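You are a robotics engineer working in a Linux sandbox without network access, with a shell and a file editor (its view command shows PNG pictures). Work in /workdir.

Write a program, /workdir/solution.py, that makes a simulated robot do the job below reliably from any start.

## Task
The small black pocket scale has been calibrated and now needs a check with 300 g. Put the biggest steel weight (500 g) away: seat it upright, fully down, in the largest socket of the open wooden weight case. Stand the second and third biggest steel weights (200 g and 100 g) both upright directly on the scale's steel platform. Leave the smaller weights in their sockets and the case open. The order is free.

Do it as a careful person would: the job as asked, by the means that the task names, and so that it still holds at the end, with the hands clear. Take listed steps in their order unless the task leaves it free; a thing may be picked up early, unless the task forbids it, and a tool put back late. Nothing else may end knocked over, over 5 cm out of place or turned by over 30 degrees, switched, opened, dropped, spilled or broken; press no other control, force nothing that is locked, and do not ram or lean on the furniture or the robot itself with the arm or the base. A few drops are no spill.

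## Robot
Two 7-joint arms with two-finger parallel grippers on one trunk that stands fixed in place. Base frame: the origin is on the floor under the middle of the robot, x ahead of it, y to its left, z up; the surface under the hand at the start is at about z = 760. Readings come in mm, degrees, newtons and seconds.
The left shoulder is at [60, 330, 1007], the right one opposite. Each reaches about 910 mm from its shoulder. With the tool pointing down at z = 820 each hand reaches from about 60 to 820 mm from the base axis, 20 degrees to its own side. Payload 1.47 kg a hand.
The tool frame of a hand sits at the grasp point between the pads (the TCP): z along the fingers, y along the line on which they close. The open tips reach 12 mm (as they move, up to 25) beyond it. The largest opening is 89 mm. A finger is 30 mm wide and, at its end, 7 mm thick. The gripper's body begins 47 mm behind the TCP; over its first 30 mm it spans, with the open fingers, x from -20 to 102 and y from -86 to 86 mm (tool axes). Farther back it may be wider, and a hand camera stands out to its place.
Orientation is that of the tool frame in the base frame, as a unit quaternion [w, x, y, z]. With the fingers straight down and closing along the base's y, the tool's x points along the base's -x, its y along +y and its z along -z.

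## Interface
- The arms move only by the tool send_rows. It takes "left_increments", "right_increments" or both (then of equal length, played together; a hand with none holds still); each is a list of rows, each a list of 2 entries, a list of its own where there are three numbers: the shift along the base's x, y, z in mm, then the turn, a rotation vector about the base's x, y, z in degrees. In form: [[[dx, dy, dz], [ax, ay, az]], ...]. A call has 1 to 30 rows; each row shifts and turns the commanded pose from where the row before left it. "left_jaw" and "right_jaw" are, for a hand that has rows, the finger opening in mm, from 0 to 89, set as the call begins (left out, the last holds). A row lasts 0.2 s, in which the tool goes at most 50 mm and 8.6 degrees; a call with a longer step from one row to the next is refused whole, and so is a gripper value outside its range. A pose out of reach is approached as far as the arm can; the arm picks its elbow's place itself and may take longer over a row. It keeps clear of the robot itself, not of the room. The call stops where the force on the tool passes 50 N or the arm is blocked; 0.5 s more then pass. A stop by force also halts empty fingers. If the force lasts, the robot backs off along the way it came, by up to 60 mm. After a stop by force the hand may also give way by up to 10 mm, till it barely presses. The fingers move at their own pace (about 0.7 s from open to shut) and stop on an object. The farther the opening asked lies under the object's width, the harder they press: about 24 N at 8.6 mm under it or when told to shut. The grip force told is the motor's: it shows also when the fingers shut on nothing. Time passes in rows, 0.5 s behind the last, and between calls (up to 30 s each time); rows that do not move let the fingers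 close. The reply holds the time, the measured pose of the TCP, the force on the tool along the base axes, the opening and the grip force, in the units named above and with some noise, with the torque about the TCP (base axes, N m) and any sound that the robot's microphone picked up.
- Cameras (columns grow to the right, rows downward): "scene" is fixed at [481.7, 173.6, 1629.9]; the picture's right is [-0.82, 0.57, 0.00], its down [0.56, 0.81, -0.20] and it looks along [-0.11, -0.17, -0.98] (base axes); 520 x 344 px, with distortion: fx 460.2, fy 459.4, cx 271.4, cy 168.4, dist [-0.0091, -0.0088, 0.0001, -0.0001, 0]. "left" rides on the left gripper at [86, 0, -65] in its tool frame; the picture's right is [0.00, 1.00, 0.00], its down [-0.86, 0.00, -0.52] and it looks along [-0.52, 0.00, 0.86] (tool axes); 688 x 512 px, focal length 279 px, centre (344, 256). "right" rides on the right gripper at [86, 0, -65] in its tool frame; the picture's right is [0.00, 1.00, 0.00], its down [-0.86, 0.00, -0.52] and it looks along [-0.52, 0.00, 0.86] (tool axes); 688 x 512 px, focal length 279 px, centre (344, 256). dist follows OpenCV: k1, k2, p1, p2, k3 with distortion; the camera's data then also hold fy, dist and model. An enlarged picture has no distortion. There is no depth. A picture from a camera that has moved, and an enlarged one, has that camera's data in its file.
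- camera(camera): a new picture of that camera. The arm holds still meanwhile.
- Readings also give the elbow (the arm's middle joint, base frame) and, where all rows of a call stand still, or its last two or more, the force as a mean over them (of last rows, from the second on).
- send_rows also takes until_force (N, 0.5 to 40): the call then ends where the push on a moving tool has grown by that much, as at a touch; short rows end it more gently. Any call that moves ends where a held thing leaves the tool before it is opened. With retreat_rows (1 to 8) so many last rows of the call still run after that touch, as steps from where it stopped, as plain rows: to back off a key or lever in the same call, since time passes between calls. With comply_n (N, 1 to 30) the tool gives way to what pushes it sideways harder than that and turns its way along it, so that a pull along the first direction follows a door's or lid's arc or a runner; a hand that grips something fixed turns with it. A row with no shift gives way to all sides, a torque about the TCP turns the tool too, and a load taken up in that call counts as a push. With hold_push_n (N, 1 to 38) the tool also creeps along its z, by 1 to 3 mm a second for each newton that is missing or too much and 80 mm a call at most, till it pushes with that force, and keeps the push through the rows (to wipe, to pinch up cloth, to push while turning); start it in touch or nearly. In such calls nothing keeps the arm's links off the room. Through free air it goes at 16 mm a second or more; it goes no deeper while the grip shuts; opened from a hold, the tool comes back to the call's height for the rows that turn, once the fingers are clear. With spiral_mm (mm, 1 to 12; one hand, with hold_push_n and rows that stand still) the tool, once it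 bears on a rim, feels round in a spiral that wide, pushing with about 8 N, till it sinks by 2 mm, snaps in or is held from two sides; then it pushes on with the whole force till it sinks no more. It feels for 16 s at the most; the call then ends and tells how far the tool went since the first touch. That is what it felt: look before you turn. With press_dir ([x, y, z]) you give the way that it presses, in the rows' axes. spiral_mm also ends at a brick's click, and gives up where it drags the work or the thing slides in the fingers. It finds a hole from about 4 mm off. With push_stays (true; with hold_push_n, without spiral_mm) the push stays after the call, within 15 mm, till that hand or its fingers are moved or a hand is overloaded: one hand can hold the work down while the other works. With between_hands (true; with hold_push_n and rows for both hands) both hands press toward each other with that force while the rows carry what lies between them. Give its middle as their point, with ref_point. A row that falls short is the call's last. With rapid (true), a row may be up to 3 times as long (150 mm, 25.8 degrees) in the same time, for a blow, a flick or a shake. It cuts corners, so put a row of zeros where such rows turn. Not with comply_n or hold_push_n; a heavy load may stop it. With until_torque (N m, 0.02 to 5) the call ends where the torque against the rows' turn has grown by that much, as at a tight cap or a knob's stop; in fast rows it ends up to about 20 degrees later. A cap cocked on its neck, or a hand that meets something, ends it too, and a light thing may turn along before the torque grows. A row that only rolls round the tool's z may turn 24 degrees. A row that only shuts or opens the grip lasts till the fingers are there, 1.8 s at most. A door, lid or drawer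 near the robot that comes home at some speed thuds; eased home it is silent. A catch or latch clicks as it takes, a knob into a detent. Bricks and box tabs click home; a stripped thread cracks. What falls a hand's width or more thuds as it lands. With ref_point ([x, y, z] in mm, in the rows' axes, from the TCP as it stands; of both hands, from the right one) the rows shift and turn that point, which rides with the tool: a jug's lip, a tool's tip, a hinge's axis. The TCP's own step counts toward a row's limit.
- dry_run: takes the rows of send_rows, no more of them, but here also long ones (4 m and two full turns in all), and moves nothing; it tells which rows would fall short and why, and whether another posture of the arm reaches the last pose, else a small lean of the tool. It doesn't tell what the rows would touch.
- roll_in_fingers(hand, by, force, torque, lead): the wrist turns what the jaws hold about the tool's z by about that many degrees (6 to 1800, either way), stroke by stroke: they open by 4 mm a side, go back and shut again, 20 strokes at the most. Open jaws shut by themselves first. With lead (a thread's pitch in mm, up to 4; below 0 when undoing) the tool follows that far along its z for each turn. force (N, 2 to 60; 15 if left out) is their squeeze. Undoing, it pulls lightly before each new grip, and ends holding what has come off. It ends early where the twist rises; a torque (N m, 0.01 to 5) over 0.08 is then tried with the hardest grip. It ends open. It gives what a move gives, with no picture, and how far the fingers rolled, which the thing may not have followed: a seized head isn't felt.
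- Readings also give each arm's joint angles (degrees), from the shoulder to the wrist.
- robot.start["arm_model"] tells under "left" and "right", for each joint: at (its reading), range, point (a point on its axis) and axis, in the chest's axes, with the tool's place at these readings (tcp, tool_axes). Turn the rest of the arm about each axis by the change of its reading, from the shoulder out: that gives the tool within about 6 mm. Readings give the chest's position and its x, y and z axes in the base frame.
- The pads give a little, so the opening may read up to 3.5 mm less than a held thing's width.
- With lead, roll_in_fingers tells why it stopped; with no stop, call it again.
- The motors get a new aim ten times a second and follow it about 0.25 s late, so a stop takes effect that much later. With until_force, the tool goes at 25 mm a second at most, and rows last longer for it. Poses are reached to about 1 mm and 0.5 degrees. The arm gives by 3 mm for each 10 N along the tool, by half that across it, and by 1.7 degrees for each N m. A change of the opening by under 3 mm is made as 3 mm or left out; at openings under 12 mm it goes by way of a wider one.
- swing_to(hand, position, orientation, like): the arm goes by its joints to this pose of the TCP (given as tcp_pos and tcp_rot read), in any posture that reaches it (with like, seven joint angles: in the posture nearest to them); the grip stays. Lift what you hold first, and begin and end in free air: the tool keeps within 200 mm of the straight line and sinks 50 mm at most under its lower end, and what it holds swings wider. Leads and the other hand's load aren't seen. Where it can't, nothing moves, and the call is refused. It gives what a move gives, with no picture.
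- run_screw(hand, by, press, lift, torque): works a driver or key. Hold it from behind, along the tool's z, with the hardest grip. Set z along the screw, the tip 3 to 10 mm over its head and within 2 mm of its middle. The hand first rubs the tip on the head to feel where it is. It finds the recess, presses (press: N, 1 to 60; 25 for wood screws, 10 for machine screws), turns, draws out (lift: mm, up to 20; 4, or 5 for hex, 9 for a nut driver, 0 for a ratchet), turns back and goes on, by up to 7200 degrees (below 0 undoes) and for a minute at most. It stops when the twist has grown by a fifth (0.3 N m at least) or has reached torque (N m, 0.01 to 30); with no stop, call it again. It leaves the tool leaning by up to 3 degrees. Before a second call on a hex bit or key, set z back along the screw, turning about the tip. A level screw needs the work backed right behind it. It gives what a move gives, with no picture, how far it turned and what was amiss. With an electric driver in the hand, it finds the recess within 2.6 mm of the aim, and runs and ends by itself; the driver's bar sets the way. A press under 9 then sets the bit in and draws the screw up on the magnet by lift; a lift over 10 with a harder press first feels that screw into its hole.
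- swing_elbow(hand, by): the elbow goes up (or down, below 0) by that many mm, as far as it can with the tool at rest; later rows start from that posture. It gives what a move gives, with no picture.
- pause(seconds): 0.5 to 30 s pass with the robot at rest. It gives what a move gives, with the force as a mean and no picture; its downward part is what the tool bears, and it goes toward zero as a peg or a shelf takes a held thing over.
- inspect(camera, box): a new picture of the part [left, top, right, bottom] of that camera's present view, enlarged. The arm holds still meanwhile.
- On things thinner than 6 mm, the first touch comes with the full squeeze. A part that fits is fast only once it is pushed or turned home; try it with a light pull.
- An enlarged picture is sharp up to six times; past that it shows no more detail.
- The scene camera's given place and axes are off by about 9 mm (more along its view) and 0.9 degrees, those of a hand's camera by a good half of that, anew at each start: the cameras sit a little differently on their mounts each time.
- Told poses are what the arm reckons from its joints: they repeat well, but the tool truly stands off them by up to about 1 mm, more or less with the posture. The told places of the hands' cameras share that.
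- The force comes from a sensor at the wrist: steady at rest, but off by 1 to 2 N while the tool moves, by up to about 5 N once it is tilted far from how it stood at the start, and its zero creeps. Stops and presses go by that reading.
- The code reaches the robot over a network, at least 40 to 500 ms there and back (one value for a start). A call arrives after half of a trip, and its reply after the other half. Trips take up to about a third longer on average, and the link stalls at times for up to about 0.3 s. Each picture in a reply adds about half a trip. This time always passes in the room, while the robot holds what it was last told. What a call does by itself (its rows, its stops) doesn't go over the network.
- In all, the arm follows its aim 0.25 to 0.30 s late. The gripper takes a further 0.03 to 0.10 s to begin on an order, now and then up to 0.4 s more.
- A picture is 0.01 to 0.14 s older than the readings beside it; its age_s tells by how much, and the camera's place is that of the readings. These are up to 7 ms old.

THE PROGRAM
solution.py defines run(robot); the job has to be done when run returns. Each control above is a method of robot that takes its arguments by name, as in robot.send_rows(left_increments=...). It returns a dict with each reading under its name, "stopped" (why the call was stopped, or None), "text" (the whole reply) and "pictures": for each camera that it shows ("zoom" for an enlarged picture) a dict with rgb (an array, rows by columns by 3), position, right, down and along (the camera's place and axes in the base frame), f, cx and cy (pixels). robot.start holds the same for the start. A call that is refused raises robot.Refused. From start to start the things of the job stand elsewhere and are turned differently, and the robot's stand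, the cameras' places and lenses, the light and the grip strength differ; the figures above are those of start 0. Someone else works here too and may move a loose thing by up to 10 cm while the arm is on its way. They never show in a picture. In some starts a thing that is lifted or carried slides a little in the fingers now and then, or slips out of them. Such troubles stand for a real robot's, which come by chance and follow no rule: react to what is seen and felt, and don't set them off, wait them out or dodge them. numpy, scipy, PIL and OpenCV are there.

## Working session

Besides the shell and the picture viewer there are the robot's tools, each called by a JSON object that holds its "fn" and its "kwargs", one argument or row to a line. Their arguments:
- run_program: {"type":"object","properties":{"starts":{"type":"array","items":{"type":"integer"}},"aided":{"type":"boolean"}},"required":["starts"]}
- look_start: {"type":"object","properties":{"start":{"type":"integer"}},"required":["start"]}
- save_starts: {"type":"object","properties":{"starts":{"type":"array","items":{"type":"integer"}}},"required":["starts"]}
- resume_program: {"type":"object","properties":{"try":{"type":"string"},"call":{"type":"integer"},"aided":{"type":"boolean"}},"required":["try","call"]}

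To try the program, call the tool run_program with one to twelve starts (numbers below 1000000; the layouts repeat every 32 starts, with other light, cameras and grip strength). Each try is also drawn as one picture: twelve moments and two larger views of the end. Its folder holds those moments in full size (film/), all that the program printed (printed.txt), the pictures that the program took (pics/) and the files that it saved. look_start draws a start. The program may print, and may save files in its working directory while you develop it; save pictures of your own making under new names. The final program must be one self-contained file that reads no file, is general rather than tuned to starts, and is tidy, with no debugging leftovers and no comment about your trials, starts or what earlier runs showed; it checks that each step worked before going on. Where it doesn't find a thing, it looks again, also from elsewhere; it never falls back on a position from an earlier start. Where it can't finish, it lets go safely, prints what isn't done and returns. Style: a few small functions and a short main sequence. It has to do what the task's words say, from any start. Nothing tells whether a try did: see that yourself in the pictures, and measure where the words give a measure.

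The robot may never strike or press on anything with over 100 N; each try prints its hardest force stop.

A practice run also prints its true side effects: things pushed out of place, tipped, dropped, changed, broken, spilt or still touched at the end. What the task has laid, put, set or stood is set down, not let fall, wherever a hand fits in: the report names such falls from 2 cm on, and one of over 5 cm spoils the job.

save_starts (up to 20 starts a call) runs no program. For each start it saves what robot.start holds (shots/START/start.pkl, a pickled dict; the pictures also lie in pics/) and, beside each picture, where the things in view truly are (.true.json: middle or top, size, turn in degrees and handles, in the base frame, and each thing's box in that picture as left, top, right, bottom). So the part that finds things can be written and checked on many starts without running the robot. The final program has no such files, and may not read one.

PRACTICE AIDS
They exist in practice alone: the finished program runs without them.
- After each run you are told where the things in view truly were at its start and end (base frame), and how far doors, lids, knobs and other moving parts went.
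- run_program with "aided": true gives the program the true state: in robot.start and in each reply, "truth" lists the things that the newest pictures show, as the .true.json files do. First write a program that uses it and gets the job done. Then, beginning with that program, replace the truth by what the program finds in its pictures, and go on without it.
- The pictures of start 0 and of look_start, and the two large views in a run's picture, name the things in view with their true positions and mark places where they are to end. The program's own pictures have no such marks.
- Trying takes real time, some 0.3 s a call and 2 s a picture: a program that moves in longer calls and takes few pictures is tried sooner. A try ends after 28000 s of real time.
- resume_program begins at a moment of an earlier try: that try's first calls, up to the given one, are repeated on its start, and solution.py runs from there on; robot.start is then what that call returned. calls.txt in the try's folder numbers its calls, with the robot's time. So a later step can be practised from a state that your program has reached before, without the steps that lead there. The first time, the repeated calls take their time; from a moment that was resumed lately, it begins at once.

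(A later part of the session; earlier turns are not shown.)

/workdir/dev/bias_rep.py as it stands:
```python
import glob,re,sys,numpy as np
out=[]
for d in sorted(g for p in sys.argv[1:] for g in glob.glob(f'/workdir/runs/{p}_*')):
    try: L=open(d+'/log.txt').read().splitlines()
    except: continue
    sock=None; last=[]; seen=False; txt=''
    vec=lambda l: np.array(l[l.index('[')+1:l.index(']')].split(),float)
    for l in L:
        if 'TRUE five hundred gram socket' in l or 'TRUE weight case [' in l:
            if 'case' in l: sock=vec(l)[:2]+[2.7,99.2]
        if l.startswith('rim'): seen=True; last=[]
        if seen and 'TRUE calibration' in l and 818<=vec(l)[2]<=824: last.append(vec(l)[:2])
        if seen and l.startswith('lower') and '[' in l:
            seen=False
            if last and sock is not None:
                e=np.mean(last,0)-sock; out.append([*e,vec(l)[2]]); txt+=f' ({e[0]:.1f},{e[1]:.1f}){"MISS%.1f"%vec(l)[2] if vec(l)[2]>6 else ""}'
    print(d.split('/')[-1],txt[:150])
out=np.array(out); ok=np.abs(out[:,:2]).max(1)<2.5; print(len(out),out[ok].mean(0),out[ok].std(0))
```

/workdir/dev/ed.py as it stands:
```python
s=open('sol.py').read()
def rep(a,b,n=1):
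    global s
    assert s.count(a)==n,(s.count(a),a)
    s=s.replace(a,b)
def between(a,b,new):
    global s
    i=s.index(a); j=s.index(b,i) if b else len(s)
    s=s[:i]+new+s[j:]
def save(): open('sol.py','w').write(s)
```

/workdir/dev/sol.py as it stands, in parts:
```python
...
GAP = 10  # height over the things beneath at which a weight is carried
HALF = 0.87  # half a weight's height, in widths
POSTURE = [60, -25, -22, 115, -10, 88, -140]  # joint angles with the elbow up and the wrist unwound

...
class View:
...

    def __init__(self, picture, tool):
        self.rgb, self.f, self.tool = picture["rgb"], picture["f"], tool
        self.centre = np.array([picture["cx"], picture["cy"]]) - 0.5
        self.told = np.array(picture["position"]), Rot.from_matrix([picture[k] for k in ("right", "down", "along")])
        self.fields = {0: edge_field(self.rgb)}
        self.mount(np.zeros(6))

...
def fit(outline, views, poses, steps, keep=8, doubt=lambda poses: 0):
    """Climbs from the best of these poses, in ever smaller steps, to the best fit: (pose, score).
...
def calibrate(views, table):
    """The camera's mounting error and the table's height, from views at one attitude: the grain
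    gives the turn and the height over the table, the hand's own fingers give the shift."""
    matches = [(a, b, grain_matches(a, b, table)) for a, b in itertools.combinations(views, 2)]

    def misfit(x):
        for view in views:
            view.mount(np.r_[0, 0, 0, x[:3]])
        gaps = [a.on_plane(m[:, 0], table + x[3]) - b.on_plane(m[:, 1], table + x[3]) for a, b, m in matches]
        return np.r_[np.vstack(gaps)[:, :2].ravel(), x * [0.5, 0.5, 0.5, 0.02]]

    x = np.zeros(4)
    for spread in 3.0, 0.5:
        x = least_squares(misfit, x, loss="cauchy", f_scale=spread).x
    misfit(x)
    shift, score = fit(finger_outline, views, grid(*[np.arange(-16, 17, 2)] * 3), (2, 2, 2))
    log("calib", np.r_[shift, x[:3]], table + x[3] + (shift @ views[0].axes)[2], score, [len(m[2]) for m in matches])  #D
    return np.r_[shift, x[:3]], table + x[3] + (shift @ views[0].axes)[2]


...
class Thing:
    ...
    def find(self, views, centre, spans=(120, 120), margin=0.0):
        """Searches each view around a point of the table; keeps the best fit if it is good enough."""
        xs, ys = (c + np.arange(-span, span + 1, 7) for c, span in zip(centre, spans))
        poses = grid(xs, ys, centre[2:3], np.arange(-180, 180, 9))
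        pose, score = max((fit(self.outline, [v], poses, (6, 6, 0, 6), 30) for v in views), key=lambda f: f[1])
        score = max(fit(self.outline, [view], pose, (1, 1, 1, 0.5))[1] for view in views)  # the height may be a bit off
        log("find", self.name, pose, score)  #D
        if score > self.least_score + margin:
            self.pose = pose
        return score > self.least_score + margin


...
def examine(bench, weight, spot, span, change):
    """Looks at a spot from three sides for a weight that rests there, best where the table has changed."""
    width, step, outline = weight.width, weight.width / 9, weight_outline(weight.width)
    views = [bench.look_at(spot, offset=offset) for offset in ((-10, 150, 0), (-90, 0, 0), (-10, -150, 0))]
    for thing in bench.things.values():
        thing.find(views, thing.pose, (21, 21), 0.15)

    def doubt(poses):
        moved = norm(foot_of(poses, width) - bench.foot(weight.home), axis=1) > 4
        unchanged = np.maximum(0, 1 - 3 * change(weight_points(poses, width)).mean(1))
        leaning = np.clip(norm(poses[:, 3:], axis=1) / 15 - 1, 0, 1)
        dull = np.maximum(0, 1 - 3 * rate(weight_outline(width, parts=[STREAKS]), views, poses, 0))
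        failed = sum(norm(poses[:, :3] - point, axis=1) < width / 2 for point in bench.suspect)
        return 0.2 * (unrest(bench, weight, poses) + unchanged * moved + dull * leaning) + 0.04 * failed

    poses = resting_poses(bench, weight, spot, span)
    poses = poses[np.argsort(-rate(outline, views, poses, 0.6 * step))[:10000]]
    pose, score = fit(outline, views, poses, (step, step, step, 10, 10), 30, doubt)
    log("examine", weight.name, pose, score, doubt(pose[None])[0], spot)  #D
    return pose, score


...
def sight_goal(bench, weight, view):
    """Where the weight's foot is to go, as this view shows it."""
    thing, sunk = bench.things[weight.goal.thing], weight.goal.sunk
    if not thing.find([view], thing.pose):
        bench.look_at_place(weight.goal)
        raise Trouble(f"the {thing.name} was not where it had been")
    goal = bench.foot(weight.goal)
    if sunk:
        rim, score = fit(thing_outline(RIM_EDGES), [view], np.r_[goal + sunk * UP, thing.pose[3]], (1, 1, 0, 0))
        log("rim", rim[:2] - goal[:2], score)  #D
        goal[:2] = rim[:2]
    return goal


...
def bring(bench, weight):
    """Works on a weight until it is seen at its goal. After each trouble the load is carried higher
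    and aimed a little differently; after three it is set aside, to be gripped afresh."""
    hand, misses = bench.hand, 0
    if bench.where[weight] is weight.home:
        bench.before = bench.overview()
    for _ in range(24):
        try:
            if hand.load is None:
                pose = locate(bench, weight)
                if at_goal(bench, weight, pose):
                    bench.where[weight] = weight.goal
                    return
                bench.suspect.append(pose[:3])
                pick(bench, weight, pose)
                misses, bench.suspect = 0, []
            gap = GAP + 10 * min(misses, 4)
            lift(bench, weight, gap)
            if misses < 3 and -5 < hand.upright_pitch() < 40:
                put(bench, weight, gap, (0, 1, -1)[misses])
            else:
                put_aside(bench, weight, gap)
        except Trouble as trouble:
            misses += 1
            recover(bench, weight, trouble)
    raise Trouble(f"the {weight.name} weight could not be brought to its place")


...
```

```bash
cd /workdir/dev; grep -v "^   look" ../runs/026_start25/log.txt | cut -c1-190 | sed -n 150,215p
```

```text
find case [621.26  57.52 759.58   0.05] 0.73
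rim [0.32 0.82] 1.26
    164.7 send_ l [620.1, 158.2, 852.7] F [0.4, 0.3, -5.1] w 38.0 J 148 -35 -124 110 -50 44 -129 {'until_force': 6} 
    165.5 send_ l [619.0, 157.9, 848.3] F [0.2, 0.2, -5.2] w 38.0 J 149 -35 -124 111 -51 43 -128 {'until_force': 3} 
      TRUE calibration weight [622. 158. 822.] -90.0 0
    166.3 send_ l [620.7, 158.6, 846.9] F [0.4, 0.5, -4.8] w 38.0 J 149 -36 -125 110 -51 43 -128 {'until_force': 3} 
      TRUE calibration weight [624. 159. 821.] -90.0 0
    167.9 send_ l [620.7, 158.0, 845.3] F [0.6, 0.5, -2.9] w 38.0 J 149 -36 -125 110 -52 43 -128 {'until_force': 3} stopped in row 5 (left hand): the force on the tool changed by as much as 
      TRUE calibration weight [624. 158. 819.] -90.0 0
lower [ 0.57  0.29 20.51]
TROUBLE 500 g it did not go all the way down
    169.3 send_ l [620.1, 158.4, 863.9] F [0.3, 0.6, -5.5] w 38.0 J 147 -34 -122 110 -50 45 -130 {'until_force': 14} 
      TRUE calibration weight [624. 159. 838.] -90.0 0
load 500 g [0.28 0.34 0.   0.  ] 0.77
carry -0.0 1 [90, 1386]
    170.4 send_ l [619.7, 155.8, 863.3] F [0.5, 0.4, -5.1] w 38.0 J 148 -35 -122 110 -50 45 -129 {'until_force': 6} 
      TRUE calibration weight [623. 156. 837.] -90.0 0
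load 500 g [ 0.05 -0.3   0.    0.  ] 0.8
find case [621.2   58.29 759.58   0.18] 0.83
rim [0.6  0.48] 1.5
    171.8 send_ l [621.3, 158.3, 863.1] F [0.3, 0.2, -5.2] w 38.0 J 147 -35 -122 110 -50 45 -129 {'until_force': 6} 
      TRUE calibration weight [625. 158. 837.] -90.0 0
    173.0 send_ l [620.6, 157.7, 849.2] F [0.2, 0.4, -5.1] w 38.0 J 148 -36 -124 110 -52 44 -128 {'until_force': 3} 
      TRUE calibration weight [624. 158. 823.] -90.0 0
    174.0 send_ l [620.7, 157.9, 846.5] F [0.5, 0.4, -5.0] w 38.0 J 148 -36 -124 110 -52 44 -128 {'until_force': 3} 
      TRUE calibration weight [624. 158. 820.] -90.0 0
    175.5 send_ l [621.1, 157.9, 845.2] F [0.4, 0.3, -3.2] w 38.0 J 148 -37 -124 110 -53 44 -128 {'until_force': 3} stopped in row 5 (left hand): the force on the tool changed by as much as 
lower [-0.03  0.08 20.45]
TROUBLE 500 g it did not go all the way down
    177.2 send_ l [620.9, 157.6, 873.3] F [0.3, 0.3, -4.9] w 38.0 J 146 -35 -120 109 -50 47 -129 {'until_force': 14} 
      TRUE calibration weight [624. 158. 847.] -89.0 0
load 500 g [-0.17 -0.09  0.    0.  ] 0.85
carry 0.01 1 [110, 1746]
    178.5 send_ l [619.6, 157.6, 874.2] F [0.4, 0.2, -5.2] w 38.0 J 146 -34 -120 110 -49 47 -129 {'until_force': 6} 
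load 500 g [-0.47  0.34  0.    0.  ] 0.82
find case [621.25  58.02 759.58   0.19] 0.89
rim [0.56 0.41] 1.59
    179.9 send_ l [619.8, 157.6, 874.2] F [0.4, 0.2, -5.2] w 38.0 J 146 -34 -120 110 -49 47 -129 {'until_force': 6} 
    181.5 send_ l [619.1, 158.7, 848.0] F [0.6, 0.3, -5.0] w 38.0 J 147 -37 -123 110 -53 45 -126 {'until_force': 3} 
      TRUE calibration weight [622. 159. 822.] -89.0 0
    182.3 send_ l [619.3, 158.6, 846.6] F [0.5, 0.3, -5.0] w 38.0 J 148 -37 -123 110 -53 45 -126 {'until_force': 3} 
      TRUE calibration weight [623. 159. 820.] -89.0 0
    184.5 send_ l [619.5, 158.8, 839.4] F [0.4, 0.3, -4.9] w 38.0 J 149 -37 -124 111 -53 43 -126 {'until_force': 3} 
      TRUE calibration weight [623. 159. 813.] -89.0 0
    187.2 send_ l [619.7, 157.9, 825.2] F [0.1, 0.4, -2.9] w 38.0 J 150 -39 -126 110 -56 42 -124 {'until_force': 7} stopped in row 11 (left hand): the force on the tool changed by as much as
      TRUE calibration weight [623. 158. 799.] -89.0 0
lower [ 0.58 -0.21  0.69]
    188.4 send_ l [619.0, 157.6, 825.6] F [0.3, 1.4, 0.5] w 42.5 J 150 -38 -126 111 -56 42 -124 {'left_jaw': 42.5} 
    190.2 send_ l [619.2, 158.4, 855.4] F [0.3, 0.3, -0.3] w 42.5 J 147 -36 -122 110 -52 46 -127 {'until_force': 14} 
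    191.3 send_ l [618.8, 158.3, 934.4] F [0.6, 0.3, -0.1] w 42.5 J 142 -30 -114 107 -43 53 -134  
    192.3 send_ l [589.4, 156.9, 934.7] F [0.3, 0.3, -0.2] w 69.5 J 134 -25 -108 114 -40 50 -134 {'left_jaw': 70} 
find case [621.13  58.67 759.58  -0.08] 0.91
sight 500 g [624.12 158.09 798.64   0.     0.  ] [0.35 0.23] 0.74
    194.5 send_ l [493.7, 220.5, 1073.6] F [0.3, 0.3, 0.1] w 69.5 J 83 -34 -52 120 -36 71 -138 {'left_jaw': 70} 
    196.6 send_ l [590.3, 111.0, 935.0] F [0.2, 0.7, -0.2] w 69.5 J 148 -25 -116 110 -38 50 -131 {'left_jaw': 70} 
find case [621.2   58.71 759.58   0.06] 0.89
sight 200 g [623.54 110.57 789.44   0.     0.  ] [-0.1  -0.35] 0.7
    197.9 send_ l [619.5, 110.2, 934.9] F [0.7, 0.1, -0.4] w 69.5 J 152 -30 -119 103 -41 54 -131 {'left_jaw': 70} 
    199.2 send_ l [619.8, 110.9, 934.7] F [0.5, 0.3, -0.2] w 27.2 J 152 -30 -120 103 -42 54 -131 {'left_jaw': 27.6} 
    202.8 send_ l [619.4, 110.3, 860.7] F [0.4, 0.4, -0.2] w 27.2 J 156 -36 -126 106 -49 46 -125 {'until_force': 6} 
sight 200 g [623.46 110.3  789.44   0.     0.  ] [-0.18 -0.62] 0.86
    203.7 send_ l [619.3, 110.3, 860.7] F [0.5, 0.5, -0.3] w 27.2 J 156 -36 -126 106 -49 46 -125 {'until_force': 6} 
    206.7 send_ l [619.9, 110.4, 828.0] F [0.3, 0.9, 1.1] w 27.5 J 159 -38 -130 107 -52 43 -123 {'until_force': 4} 
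    207.8 send_ l [619.9, 110.4, 827.9] F [0.5, 0.6, 0.0] w 27.5 J 159 -38 -130 107 -52 43 -123 {'left_jaw': 0.0} 
    209.6 send_ l [619.0, 110.1, 857.9] F [0.3, 0.5, -2.3] w 27.5 J 156 -36 -126 106 -50 46 -125 {'until_force': 14} 
      TRUE two hundred gram weight [622. 110. 820.] -108.0 0
```

```bash
cd /workdir/dev; python bias_rep.py 014 015 016 017 018 019 020 021 022 023 024 025 | tail -80
```

```text
014_start0 
015_start8  (0.3,-0.2)
015_start9  (-0.7,-0.2)MISS19.5 (1.3,-0.2)
016_start1  (0.3,-1.2)
016_start10  (-0.7,-1.2)
016_start12  (0.3,-1.2)
016_start15  (1.3,-1.2)
016_start16  (-0.7,-0.2)
016_start2  (-0.7,-0.2)MISS20.4 (0.3,-0.2)
016_start3  (0.3,-1.2)
016_start30 
018_start10  (-2.2,-0.2)MISS19.5 (-2.7,0.3)MISS18.8 (-3.7,0.8)MISS19.3 (-1.2,0.8)MISS18.4 (-5.7,-0.2)MISS19.3 (-3.2,0.8)MISS19.3 (-2.7,0.8)MISS18.6 (-4.2,0.8)MISS
018_start30  (-0.7,0.3)MISS19.5 (-0.7,-0.2)
018_start7  (0.3,-0.2)
019_start12  (-2.7,0.8)MISS20.0 (-2.7,-1.2)
019_start16  (0.8,-1.7)MISS19.1 (-0.7,-0.2)MISS19.2 (0.3,-0.2)MISS19.4 (1.3,-0.2)
019_start3  (0.3,0.8)
019_start8  (0.8,-0.7)MISS18.9 (-1.7,0.8)MISS20.2 (0.3,-1.2)MISS21.1 (-2.7,-0.2)MISS20.4 (-1.7,-1.2)
020_start15  (-0.7,0.8)
020_start9  (-0.7,-1.2)
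021_start1  (2.3,-2.2)MISS20.4 (1.3,-0.2)
021_start16  (0.3,-1.2)
021_start3  (-2.7,0.8)MISS19.7 (-0.7,-0.2)
021_start7  (-3.7,-2.2)MISS17.6 (-4.7,-0.2)MISS17.1 (-6.7,0.3)MISS18.7 (-1.2,-0.2)MISS18.3 (-0.7,-0.2)
022_start0  (-1.7,-1.7)MISS20.1 (-5.2,-1.7)MISS20.3 (-12.2,-2.7)MISS19.0 (-12.2,-2.2)MISS19.0 (-13.7,-2.7)MISS19.6 (-14.7,-1.7)MISS19.7 (-16.7,-2.9)MISS20.4 (-17
022_start16  (-2.2,-2.2)MISS19.8 (-3.2,-1.2)MISS19.9 (-6.2,-1.2)MISS20.7 (-9.7,-3.2)MISS19.7 (-9.7,-1.2)MISS19.3 (-11.2,-2.2)MISS19.9
022_start3  (-1.2,2.8)MISS19.2 (-1.2,3.8)MISS19.6 (-1.7,3.8)MISS19.1 (-2.7,4.3)MISS19.5 (-4.7,2.8)MISS19.6 (-4.4,2.5)MISS19.5 (-7.4,1.5)MISS19.1 (-7.7,1.8)MISS19
023_start10  (0.8,-0.7)
023_start11  (0.3,-1.2)
023_start30  (-0.2,-0.2)
023_start5  (-0.7,-1.2)MISS20.4 (-1.4,-0.2)MISS20.1 (-0.7,-1.2)
024_start13  (0.8,-0.2)
024_start14  (-1.7,2.1)MISS19.5 (-6.7,0.3)MISS18.5 (-0.4,-0.2)MISS17.8 (-1.7,-0.7)MISS18.6 (-0.2,-0.2)
024_start17  (-1.2,-1.2)
025_start18  (-0.7,-0.2)
025_start19  (-0.2,-0.7)
025_start20  (2.3,-0.2)
025_start21 
103 [-0.36060606 -0.4030303   8.618     ] [1.07212789 0.82492173 9.85623723]
```

```bash
cd /workdir/dev; grep -v "^   look" ../runs/026_start31/log.txt | cut -c1-200 | sed 's/J [-0-9 ]*//' | awk '/sight 200/{f=1} f' | sed -n 1,95p
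```

```text
sight 200 g [523.53 -80.33 789.43   0.     0.  ] [ 0.32 -0.91] 0.64
     77.7 send_ l [520.3, -79.7, 934.0] F [-0.2, 0.3, 0.1] w 70.4 {'left_jaw': 70} 
     79.2 send_ l [520.0, -80.0, 934.2] F [-0.2, 0.3, 0.0] w 27.6 {'left_jaw': 27.6} 
     82.8 send_ l [519.6, -80.1, 861.6] F [0.1, -0.1, 0.0] w 27.6 {'until_force': 6} 
sight 200 g [523.59 -80.54 789.43   0.     0.  ] [ 0.37 -1.12] 0.73
     83.9 send_ l [519.6, -80.2, 861.7] F [-0.1, -0.1, -0.1] w 27.6 {'until_force': 6} 
     87.0 send_ l [519.8, -80.5, 827.8] F [-0.2, 0.2, 0.4] w 27.6 {'until_force': 4} 
     88.3 send_ l [519.8, -80.3, 828.1] F [-0.4, 0.9, 1.3] w 27.3 {'left_jaw': 0.0} 
     90.6 send_ l [519.9, -80.5, 858.0] F [-0.1, 0.3, -0.1] w 0.0 {'until_force': 14} stopped in row 3 (left hand): the held thing left the tool; the commanded p
      TRUE two hundred gram weight [516. -81. 803.] -114.0 24
TROUBLE 200 g it slipped in the fingers
     91.3 send_ l [519.9, -80.3, 862.1] F [-0.1, 0.5, 0.3] w 0.0 {'until_force': 14} stopped in row 1 (left hand): the held thing left the tool; the commanded p
TROUBLE 200 g something was in the way
     93.2 send_ l [519.9, -80.3, 892.5] F [-0.1, 0.3, -0.1] w 0.0 {'until_force': 14} 
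     94.3 send_ l [520.1, -80.0, 934.4] F [0.1, 0.1, -0.2] w 0.0 
     96.3 send_ l [394.0, 30.4, 1074.1] F [0.4, 0.2, 0.4] w 70.1 {'left_jaw': 70} 
     98.8 send_ l [513.6, 70.9, 934.8] F [-0.2, 0.6, -0.1] w 70.1 {'left_jaw': 70} 
    100.8 send_ l [433.1, -79.7, 934.4] F [0.2, 0.3, 0.1] w 70.1 {'left_jaw': 70} 
    102.7 send_ l [513.5, -229.7, 934.5] F [-0.1, 0.1, 0.0] w 70.1 {'left_jaw': 70} 
      TRUE battery [ 730. -337.  769.] 0.0 0
      TRUE battery [ 730. -312.  769.] 0.0 0
      TRUE battery [ 730. -337.  769.] 0.0 0
find scale [520.67 138.95 759.57   0.05] 1.36
find case [ 520.52 -131.87  759.57   -0.13] 0.72
examine 200 g [515.17 -81.44 802.15 -21.66  -3.43] 0.4 0.1 [523.22 -79.42 765.07]
    112.0 send_ l [553.5, 50.3, 934.6] F [-0.5, -0.1, -0.5] w 70.1 {'left_jaw': 70} 
    114.0 send_ l [474.2, -99.5, 934.8] F [0.2, 0.4, -0.2] w 70.1 {'left_jaw': 70} 
    116.8 send_ l [545.9, -235.5, 935.0] F [0.1, 0.3, -0.2] w 70.1 {'left_jaw': 70}  left hand out of reach, approached as far as the arm can: row 5 (row 5: the arm is stretc
      TRUE battery [ 730. -312.  769.] 0.0 0
      TRUE battery [ 730. -337.  769.] 0.0 0
      TRUE battery [ 730. -312.  769.] 0.0 0
      TRUE battery [ 730. -337.  769.] 0.0 0
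find scale [521.17 140.09 759.57   0.03] 1.21
find case [ 520.69 -131.9   759.57   -0.09] 0.67
examine 200 g [514.65 -81.38 801.91 -19.72  -3.56] 0.49 0.06 [563.9  -99.48 779.57]
search 200 g [514.65 -81.38 801.91 -19.72  -3.56] 0.49
   dry every row is in reach
grasp 2.5 [-30.    10.22  -0.  ] [-17.42  -3.14  20.85] 32 28
    126.0 send_ l [497.5, -84.5, 934.3] F [0.0, 0.3, -0.2] w 70.1 {'left_jaw': 70} 
    127.6 send_ l [497.5, -84.4, 933.6] F [0.1, 0.4, -0.1] w 31.9 {'left_jaw': 32.0} 
    131.4 send_ l [497.8, -84.4, 855.2] F [0.0, 0.4, 0.1] w 31.9 {'until_force': 6} 
sight 200 g [518.78 -80.99 801.91 -22.2   -2.66] [4.13 0.39] 0.57
    132.6 send_ l [501.7, -84.6, 855.6] F [-0.1, 0.3, 0.1] w 31.9 {'until_force': 6} 
    135.5 send_ l [501.5, -84.6, 822.6] F [0.1, 0.4, 0.1] w 31.9 {'until_force': 4} 
    136.8 send_ l [501.6, -84.4, 822.6] F [0.1, 0.9, 0.4] w 27.9 {'left_jaw': 0.0} 
    138.3 send_ l [501.8, -84.6, 842.4] F [-0.1, 0.5, -2.2] w 27.9 {'until_force': 14} 
      TRUE two hundred gram weight [516. -82. 822.] -114.0 25
load 200 g [-0.81  0.03 -1.94 -7.3 ] 0.59
carry 9.01 66 [2679, 1857]
    146.1 send_ l [437.9, -11.1, 817.6] F [0.0, 0.3, -2.1] w 27.6 {'until_force': 6} 
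      TRUE two hundred gram weight [452.  -8. 793.] -117.0 20
    153.6 send_ l [518.7, 101.1, 840.7] F [-0.2, 0.3, -2.0] w 27.6 {'until_force': 6} 
      TRUE two hundred gram weight [523. 102. 813.] -126.0 2
    156.3 send_ l [548.0, 140.8, 840.3] F [-0.3, 0.2, -2.4] w 27.6 {'until_force': 6} 
      TRUE two hundred gram weight [548. 141. 812.] -128.0 10
load 200 g [ 0.46 -3.79 -2.08  8.97] 0.53
find scale [520.48 138.46 759.57  -0.14] 1.09
TROUBLE 200 g it was not upright over its place
    158.3 send_ l [548.2, 141.2, 856.7] F [-0.1, 0.2, -1.9] w 27.6 {'until_force': 14} 
      TRUE two hundred gram weight [548. 141. 828.] -128.0 10
load 200 g [ 0.26 -0.39  0.    0.  ] 0.75
carry 1.16 2 [129, 2873]
    160.1 send_ l [546.8, 138.5, 855.4] F [0.3, -0.1, -2.0] w 27.6 {'until_force': 6} 
      TRUE two hundred gram weight [551. 139. 827.] -129.0 1
load 200 g [-0.68 -0.25  0.    0.  ] 0.69
find scale [520.75 138.72 759.57  -0.03] 1.27
    161.7 send_ l [548.1, 138.5, 855.4] F [-0.2, 0.1, -2.0] w 27.6 {'until_force': 6} 
      TRUE two hundred gram weight [553. 139. 827.] -129.0 1
    163.0 send_ l [547.7, 140.0, 838.9] F [-0.2, 0.3, -1.8] w 27.6 {'until_force': 3} 
      TRUE two hundred gram weight [552. 140. 811.] -129.0 1
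    164.1 send_ l [548.0, 139.8, 837.7] F [-0.1, 0.3, -2.0] w 27.6 {'until_force': 3} 
      TRUE two hundred gram weight [553. 140. 809.] -129.0 1
    166.2 send_ l [548.0, 140.2, 833.9] F [-0.2, 0.1, -2.1] w 27.6 {'until_force': 3} stopped in row 7 (left hand): the force on the tool changed by as much as w
      TRUE two hundred gram weight [553. 140. 806.] -129.0 1
lower [-0.04  0.93 -0.49]
    167.6 send_ l [547.8, 139.2, 834.2] F [-0.1, 0.2, -0.1] w 32.5 {'left_jaw': 32.1} 
    169.4 send_ l [547.9, 139.5, 864.3] F [-0.1, 0.3, -0.3] w 32.5 {'until_force': 14} 
    170.7 send_ l [547.4, 139.1, 934.8] F [-0.1, 0.0, -0.1] w 32.5 
    172.1 send_ l [519.2, 138.2, 934.5] F [0.0, 0.5, 0.1] w 70.4 {'left_jaw': 70} 
find scale [520.91 138.8  759.57  -0.03] 1.29
sight 200 g [553.21 139.73 804.93   0.     0.  ] [0.3  0.95] 0.6
    175.1 send_ l [394.0, 30.7, 1073.9] F [0.1, 0.6, -0.2] w 70.4 {'left_jaw': 70} 
    178.2 send_ l [488.1, -118.7, 935.0] F [-0.2, 0.2, 0.0] w 70.4 {'left_jaw': 70} 
find case [ 520.58 -131.58  759.57   -0.16] 0.78
sight 100 g [ 523.03 -118.51  786.71    0.      0.  ] [-0.08  0.58] 0.64
    179.9 send_ l [518.6, -118.1, 934.7] F [0.0, 0.2, -0.2] w 70.4 {'left_jaw': 70} 
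    182.1 send_ l [519.4, -118.6, 933.9] F [-0.2, 0.4, 0.0] w 26.0 {'left_jaw': 26.0} 
    186.2 send_ l [518.7, -118.3, 848.6] F [0.1, 0.2, 0.0] w 26.0 {'until_force': 6} 
sight 100 g [ 523.13 -118.83  786.71    0.      0.  ] [0.02 0.26] 0.67
    187.4 send_ l [519.6, -118.9, 848.8] F [0.0, 0.3, 0.1] w 26.0 {'until_force': 6} 
    189.9 send_ l [519.3, -118.7, 821.5] F [0.1, 0.4, 0.1] w 26.0 {'until_force': 4} 
    191.2 send_ l [519.3, -118.8, 821.8] F [0.1, 0.2, 0.6] w 22.0 {'left_jaw': 0.0} 
    192.9 send_ l [519.6, -118.4, 849.5] F [0.0, 0.4, -1.2] w 22.0 {'until_force': 14} 
      TRUE hundred gram weight [ 523. -118.  815.] -98.0 0
load 100 g [-0.15  0.8   0.    0.  ] 0.69
```

```bash
cd /workdir/dev; cp sol.py sol_v4.py; cat > e.py <<'EOF'
exec(open('ed.py').read())
rep('''POSTURE = [60''', '''NUDGES = (0, 0.5, -0.5, 1, -1)  # by how much the aim is shifted at each attempt with one grip
POSTURE = [60''')
rep('''and aimed a little differently; after three it is set aside, to be gripped afresh."""''', '''and aimed a little differently; when that does not help, it is set aside to be gripped afresh."""''')
rep('for _ in range(24):', 'for _ in range(30):')
rep('gap = GAP + 10 * min(misses, 4)', 'gap = GAP + 7 * min(misses, 5)')
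rep('if misses < 3 and', 'if misses < len(NUDGES) and')
rep('(0, 1, -1)[misses]', 'NUDGES[misses]')
save()
EOF
python e.py
cat > final.py <<'EOF'
import ast,re
s=''.join(l for l in open('/workdir/dev/sol.py') if not l.rstrip().endswith('#D'))
for a,b in (('shift, score = fit(finger','shift, _ = fit(finger'),('rim, score = fit(','rim, _ = fit('),
            ('''    pose, score = fit(outline, views, poses, (step, step, step, 10, 10), 30, doubt)
    return pose, score
''','''    return fit(outline, views, poses, (step, step, step, 10, 10), 30, doubt)
'''),
            ('''        pose, score = max((fit(self.outline, [v], poses''','''        pose, _ = max((fit(self.outline, [v], poses''')):
    assert s.count(a)==1,a; s=s.replace(a,b)
open('/workdir/solution.py','w').write(s)
t=ast.parse(s)
names={n.id for n in ast.walk(t) if isinstance(n,ast.Name) and isinstance(n.ctx,ast.Load)}|{n.attr for n in ast.walk(t) if isinstance(n,ast.Attribute)}
for n in ast.walk(t):
    if isinstance(n,(ast.FunctionDef,ast.ClassDef)) and n.name not in names and n.name not in('run','__init__'): print('unused',n.name)
    if isinstance(n,ast.FunctionDef):
        st={m.id for m in ast.walk(n) if isinstance(m,ast.Name) and isinstance(m.ctx,ast.Store)}|{a.arg for a in n.args.args}
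        ld={m.id for m in ast.walk(n) if isinstance(m,ast.Name) and isinstance(m.ctx,ast.Load)}
        if st-ld-{'_','self'}: print(n.name,'unused vars',st-ld-{'_','self'})
for n in t.body:
    if isinstance(n,ast.Assign) and n.targets[0].id not in names: print('unused const',n.targets[0].id)
    if isinstance(n,(ast.Import,ast.ImportFrom)):
        for a in n.names:
            if (a.asname or a.name) not in names: print('unused import',a.name)
print('log' , re.findall(r'(?<!np\.)\blog\(',s), 'lines',s.count('\n'),'long',[i+1 for i,l in enumerate(s.splitlines()) if len(l)>120])
EOF
python final.py
```

```text
outline unused vars {'view'}
log [] lines 936 long []
```

{"fn": "run_program", "kwargs": {
  "starts": [1003,1037,1070,1105,1134,1167,1200,1235,1268,1301,1334,1370]
}}

```text
start 1003: the program ran to its end; ended at 200 s after 101 calls; force stops 0; side effects: none; picture: runs/027_start1003/film.png
truly, at the start (base frame, mm): calibration weight middle [634.0, 271.0, 814.0], turned -90.0 degrees; five hundred gram socket top [623.0, 100.0, 766.0], turned -90.0 degrees; two hundred gram weight middle [623.0, 53.0, 790.0], turned -109.0 degrees; pocket scale platform top [634.0, 271.0, 781.0], turned -90.0 degrees; hundred gram weight middle [623.0, 14.0, 788.0], turned -98.0 degrees; case hook middle [581.0, 18.0, 775.0], turned to 70.0 degrees (shut 0.0, open 70.0); fifty gram weight middle [623.0, -20.0, 787.0], turned -87.0 degrees; twenty gram weight middle [623.0, -50.0, 787.0], turned -76.0 degrees; twenty gram weight middle [623.0, -77.0, 787.0], turned -65.0 degrees; weight case middle [620.0, 1.0, 773.0], turned -90.0 degrees; ten gram weight middle [623.0, -103.0, 787.0], turned -54.0 degrees; weight case lid middle [691.0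, 1.0, 820.0], turned to 92.0 degrees (shut 0.0, open 92.0); tare key middle [571.0, 251.0, 779.0], slid to -0.0 (shut 0.0, open 1.0); mode key middle [578.0, 251.0, 780.0], slid to -0.0 (shut 0.0, open 1.0); power key middle [584.0, 251.0, 780.0], slid to -0.0 (shut 0.0, open 1.0); pocket scale middle [620.0, 271.0, 771.0], turned -90.0 degrees
truly, at the end (base frame, mm): calibration weight middle [623.0, 99.0, 799.0], turned -90.0 degrees; five hundred gram socket top [623.0, 100.0, 766.0], turned -90.0 degrees; two hundred gram weight middle [653.0, 272.0, 806.0], turned -111.0 degrees; pocket scale platform top [634.0, 271.0, 781.0], turned -90.0 degrees; hundred gram weight middle [616.0, 272.0, 801.0], turned -98.0 degrees; power key middle [584.0, 251.0, 779.0], slid to -0.0 (shut 0.0, open 1.0); mode key middle [578.0, 251.0, 779.0], slid to -0.0 (shut 0.0, open 1.0); tare key middle [571.0, 251.0, 779.0], slid to -0.0 (shut 0.0, open 1.0); pocket scale middle [620.0, 271.0, 771.0], turned -90.0 degrees; weighing dish middle [755.0, 425.0, 771.0], turned -90.0 degrees; case hook middle [582.0, 18.0, 775.0], turned to 70.0 degrees (shut 0.0, open 70.0); weight case lid middle [691.0, 1.0, 820.0], turned to 92.0 degrees (shut 0.0, open 92.0); weight case middle [620.0, 1.0, 773.0], turned -90.0 degrees; fifty gram weight middle [623.0, -21.0, 787.0], turned -87.0 degrees; small weighing dish middle [850.0, 425.0, 768.0], turned -90.0 degrees; twenty gram weight middle [623.0, -50.0, 787.0], turned -76.0 degrees
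truly, parts that move: case hook turns from 0 (shut) to 70 (open) degrees: 70 at the start, 70 to 70 on the way, 70 at the end; weight case lid turns from 0 (shut) to 92 (open) degrees: 92 at the start, 92 to 92 on the way, 92 at the end; tare key slides from 0 (shut) to 1 (open) mm: -0 at the start, -0 to -0 on the way, -0 at the end; mode key slides from 0 (shut) to 1 (open) mm: -0 at the start, -0 to -0 on the way, -0 at the end; power key slides from 0 (shut) to 1 (open) mm: -0 at the start, -0 to -0 on the way, -0 at the end; tester slider slides from 0 (shut) to 20 (open) mm: 0 at the start, 0 to 0 on the way, 0 at the end
Done.

start 1037: the program ran to its end; ended at 190 s after 100 calls; force stops 0; side effects: none; picture: runs/027_start1037/film.png
truly, at the start (base frame, mm): calibration weight middle [634.0, 82.0, 814.0], turned -90.0 degrees; five hundred gram socket top [623.0, -89.0, 766.0], turned -90.0 degrees; two hundred gram weight middle [623.0, -136.0, 790.0], turned -109.0 degrees; pocket scale platform top [634.0, 82.0, 781.0], turned -90.0 degrees; hundred gram weight middle [623.0, -176.0, 788.0], turned -98.0 degrees; case hook middle [581.0, -171.0, 775.0], turned to 70.0 degrees (shut 0.0, open 70.0); fifty gram weight middle [623.0, -210.0, 787.0], turned -87.0 degrees; twenty gram weight middle [623.0, -239.0, 787.0], turned -76.0 degrees; twenty gram weight middle [623.0, -266.0, 787.0], turned -65.0 degrees; weight case middle [620.0, -188.0, 773.0], turned -90.0 degrees; ten gram weight middle [623.0, -292.0, 787.0], turned -54.0 degrees; tare key middle [571.0, 62.0, 779.0], slid to -0.0 (shut 0.0, open 1.0); mode key middle [578.0, 62.0, 779.0], slid to -0.0 (shut 0.0, open 1.0); power key middle [584.0, 62.0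, 779.0], slid to -0.0 (shut 0.0, open 1.0); weight case lid middle [690.0, -188.0, 820.0], turned to 92.0 degrees (shut 0.0, open 92.0); pocket scale middle [620.0, 82.0, 771.0], turned -90.0 degrees
truly, at the end (base frame, mm): calibration weight middle [624.0, -90.0, 799.0], turned -90.0 degrees; five hundred gram socket top [623.0, -89.0, 766.0], turned -90.0 degrees; two hundred gram weight middle [654.0, 82.0, 806.0], turned -111.0 degrees; pocket scale platform top [634.0, 82.0, 781.0], turned -90.0 degrees; hundred gram weight middle [617.0, 82.0, 801.0], turned -98.0 degrees; power key middle [584.0, 62.0, 779.0], slid to -0.0 (shut 0.0, open 1.0); mode key middle [578.0, 62.0, 779.0], slid to -0.0 (shut 0.0, open 1.0); tare key middle [571.0, 62.0, 779.0], slid to -0.0 (shut 0.0, open 1.0); pocket scale middle [620.0, 82.0, 771.0], turned -90.0 degrees; case hook middle [581.0, -171.0, 775.0], turned to 70.0 degrees (shut 0.0, open 70.0); weighing dish middle [755.0, 275.0, 771.0], turned -90.0 degrees; weight case lid middle [690.0, -188.0, 820.0], turned to 92.0 degrees (shut 0.0, open 92.0); weight case middle [620.0, -188.0, 773.0], turned -90.0 degrees; fifty gram weight middle [623.0, -210.0, 787.0], turned -87.0 degrees; twenty gram weight middle [623.0, -239.0, 787.0], turned -76.0 degrees; woven mat middle [880.0, -20.0, 761.0], its own corners [[715.0, 210.0, 761.0], [715.0, -250.0, 761.0], [1045.0, -250.0, 761.0], [1045.0, 210.0, 761.0]], 100% lying open
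truly, parts that move: case hook turns from 0 (shut) to 70 (open) degrees: 70 at the start, 70 to 70 on the way, 70 at the end; tare key slides from 0 (shut) to 1 (open) mm: -0 at the start, -0 to -0 on the way, -0 at the end; mode key slides from 0 (shut) to 1 (open) mm: -0 at the start, -0 to -0 on the way, -0 at the end; power key slides from 0 (shut) to 1 (open) mm: -0 at the start, -0 to -0 on the way, -0 at the end; weight case lid turns from 0 (shut) to 92 (open) degrees: 92 at the start, 92 to 92 on the way, 92 at the end; left work table drawer slides from 0 (shut) to 661 (open) mm: 0 at the start, 0 to 0 on the way, 0 at the end
Done.

start 1070: the program ran to its end; ended at 246 s after 127 calls; force stops 0; side effects: none; picture: runs/027_start1070/film.png
truly, at the start (base frame, mm): calibration weight middle [584.0, 90.0, 814.0], turned -90.0 degrees; five hundred gram socket top [573.0, -81.0, 766.0], turned -90.0 degrees; two hundred gram weight middle [573.0, -128.0, 790.0], turned -109.0 degrees; pocket scale platform top [584.0, 90.0, 781.0], turned -90.0 degrees; hundred gram weight middle [573.0, -168.0, 788.0], turned -98.0 degrees; twenty gram weight middle [573.0, -231.0, 787.0], turned -76.0 degrees; twenty gram weight middle [573.0, -258.0, 787.0], turned -65.0 degrees; fifty gram weight middle [573.0, -202.0, 787.0], turned -87.0 degrees; ten gram weight middle [573.0, -284.0, 787.0], turned -54.0 degrees; case hook middle [531.0, -163.0, 775.0], turned to 70.0 degrees (shut 0.0, open 70.0); weight case lid middle [640.0, -180.0, 820.0], turned to 92.0 degrees (shut 0.0, open 92.0); weight case middle [570.0, -180.0, 773.0], turned -90.0 degrees; tare key middle [521.0, 70.0, 779.0], slid to -0.0 (shut 0.0, open 1.0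); mode key middle [528.0, 70.0, 779.0], slid to -0.0 (shut 0.0, open 1.0); power key middle [534.0, 70.0, 779.0], slid to -0.0 (shut 0.0, open 1.0); pocket scale middle [570.0, 90.0, 771.0], turned -90.0 degrees
truly, at the end (base frame, mm): calibration weight middle [573.0, -81.0, 799.0], turned -95.0 degrees; five hundred gram socket top [573.0, -81.0, 766.0], turned -90.0 degrees; two hundred gram weight middle [603.0, 90.0, 806.0], turned -111.0 degrees; pocket scale platform top [584.0, 90.0, 781.0], turned -90.0 degrees; hundred gram weight middle [566.0, 90.0, 801.0], turned -96.0 degrees; power key middle [534.0, 70.0, 779.0], slid to -0.0 (shut 0.0, open 1.0); mode key middle [528.0, 70.0, 779.0], slid to -0.0 (shut 0.0, open 1.0); tare key middle [521.0, 70.0, 779.0], slid to -0.0 (shut 0.0, open 1.0); pocket scale middle [570.0, 90.0, 771.0], turned -90.0 degrees; case hook middle [531.0, -163.0, 775.0], turned to 70.0 degrees (shut 0.0, open 70.0); weight case lid middle [641.0, -180.0, 820.0], turned to 92.0 degrees (shut 0.0, open 92.0); weight case middle [570.0, -180.0, 773.0], turned -90.0 degrees; fifty gram weight middle [573.0, -202.0, 787.0], turned -87.0 degrees; woven mat middle [830.0, 80.0, 761.0], its own corners [[665.0, 310.0, 761.0], [665.0, -150.0, 761.0], [995.0, -150.0, 761.0], [995.0, 310.0, 761.0]], 100% lying open; twenty gram weight middle [573.0, -231.0, 787.0], turned -76.0 degrees; weighing dish middle [705.0, 375.0, 771.0], turned -90.0 degrees
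truly, parts that move: case hook turns from 0 (shut) to 70 (open) degrees: 70 at the start, 70 to 70 on the way, 70 at the end; weight case lid turns from 0 (shut) to 92 (open) degrees: 92 at the start, 92 to 92 on the way, 92 at the end; tare key slides from 0 (shut) to 1 (open) mm: -0 at the start, -0 to -0 on the way, -0 at the end; mode key slides from 0 (shut) to 1 (open) mm: -0 at the start, -0 to -0 on the way, -0 at the end; power key slides from 0 (shut) to 1 (open) mm: -0 at the start, -0 to -0 on the way, -0 at the end; tester slider slides from 0 (shut) to 20 (open) mm: 0 at the start, 0 to 0 on the way, 0 at the end
The 100 g weight: it slipped in the fingers.
Done.

start 1105: the program ran to its end; ended at 202 s after 116 calls; force stops 0; side effects: none; picture: runs/027_start1105/film.png
truly, at the start (base frame, mm): calibration weight middle [550.0, 150.0, 814.0], turned -90.0 degrees; five hundred gram socket top [539.0, -21.0, 766.0], turned -90.0 degrees; two hundred gram weight middle [539.0, -68.0, 790.0], turned -109.0 degrees; pocket scale platform top [550.0, 150.0, 781.0], turned -90.0 degrees; hundred gram weight middle [539.0, -107.0, 788.0], turned -98.0 degrees; case hook middle [497.0, -103.0, 775.0], turned to 70.0 degrees (shut 0.0, open 70.0); fifty gram weight middle [539.0, -141.0, 787.0], turned -87.0 degrees; tare key middle [487.0, 130.0, 780.0], slid to -0.0 (shut 0.0, open 1.0); mode key middle [494.0, 130.0, 779.0], slid to -0.0 (shut 0.0, open 1.0); twenty gram weight middle [539.0, -171.0, 787.0], turned -76.0 degrees; weight case lid middle [607.0, -120.0, 820.0], turned to 92.0 degrees (shut 0.0, open 92.0); power key middle [500.0, 130.0, 780.0], slid to -0.0 (shut 0.0, open 1.0); twenty gram weight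 middle [539.0, -198.0, 787.0], turned -65.0 degrees; weight case middle [536.0, -120.0, 773.0], turned -90.0 degrees; ten gram weight middle [539.0, -224.0, 787.0], turned -54.0 degrees; pocket scale middle [536.0, 150.0, 771.0], turned -90.0 degrees
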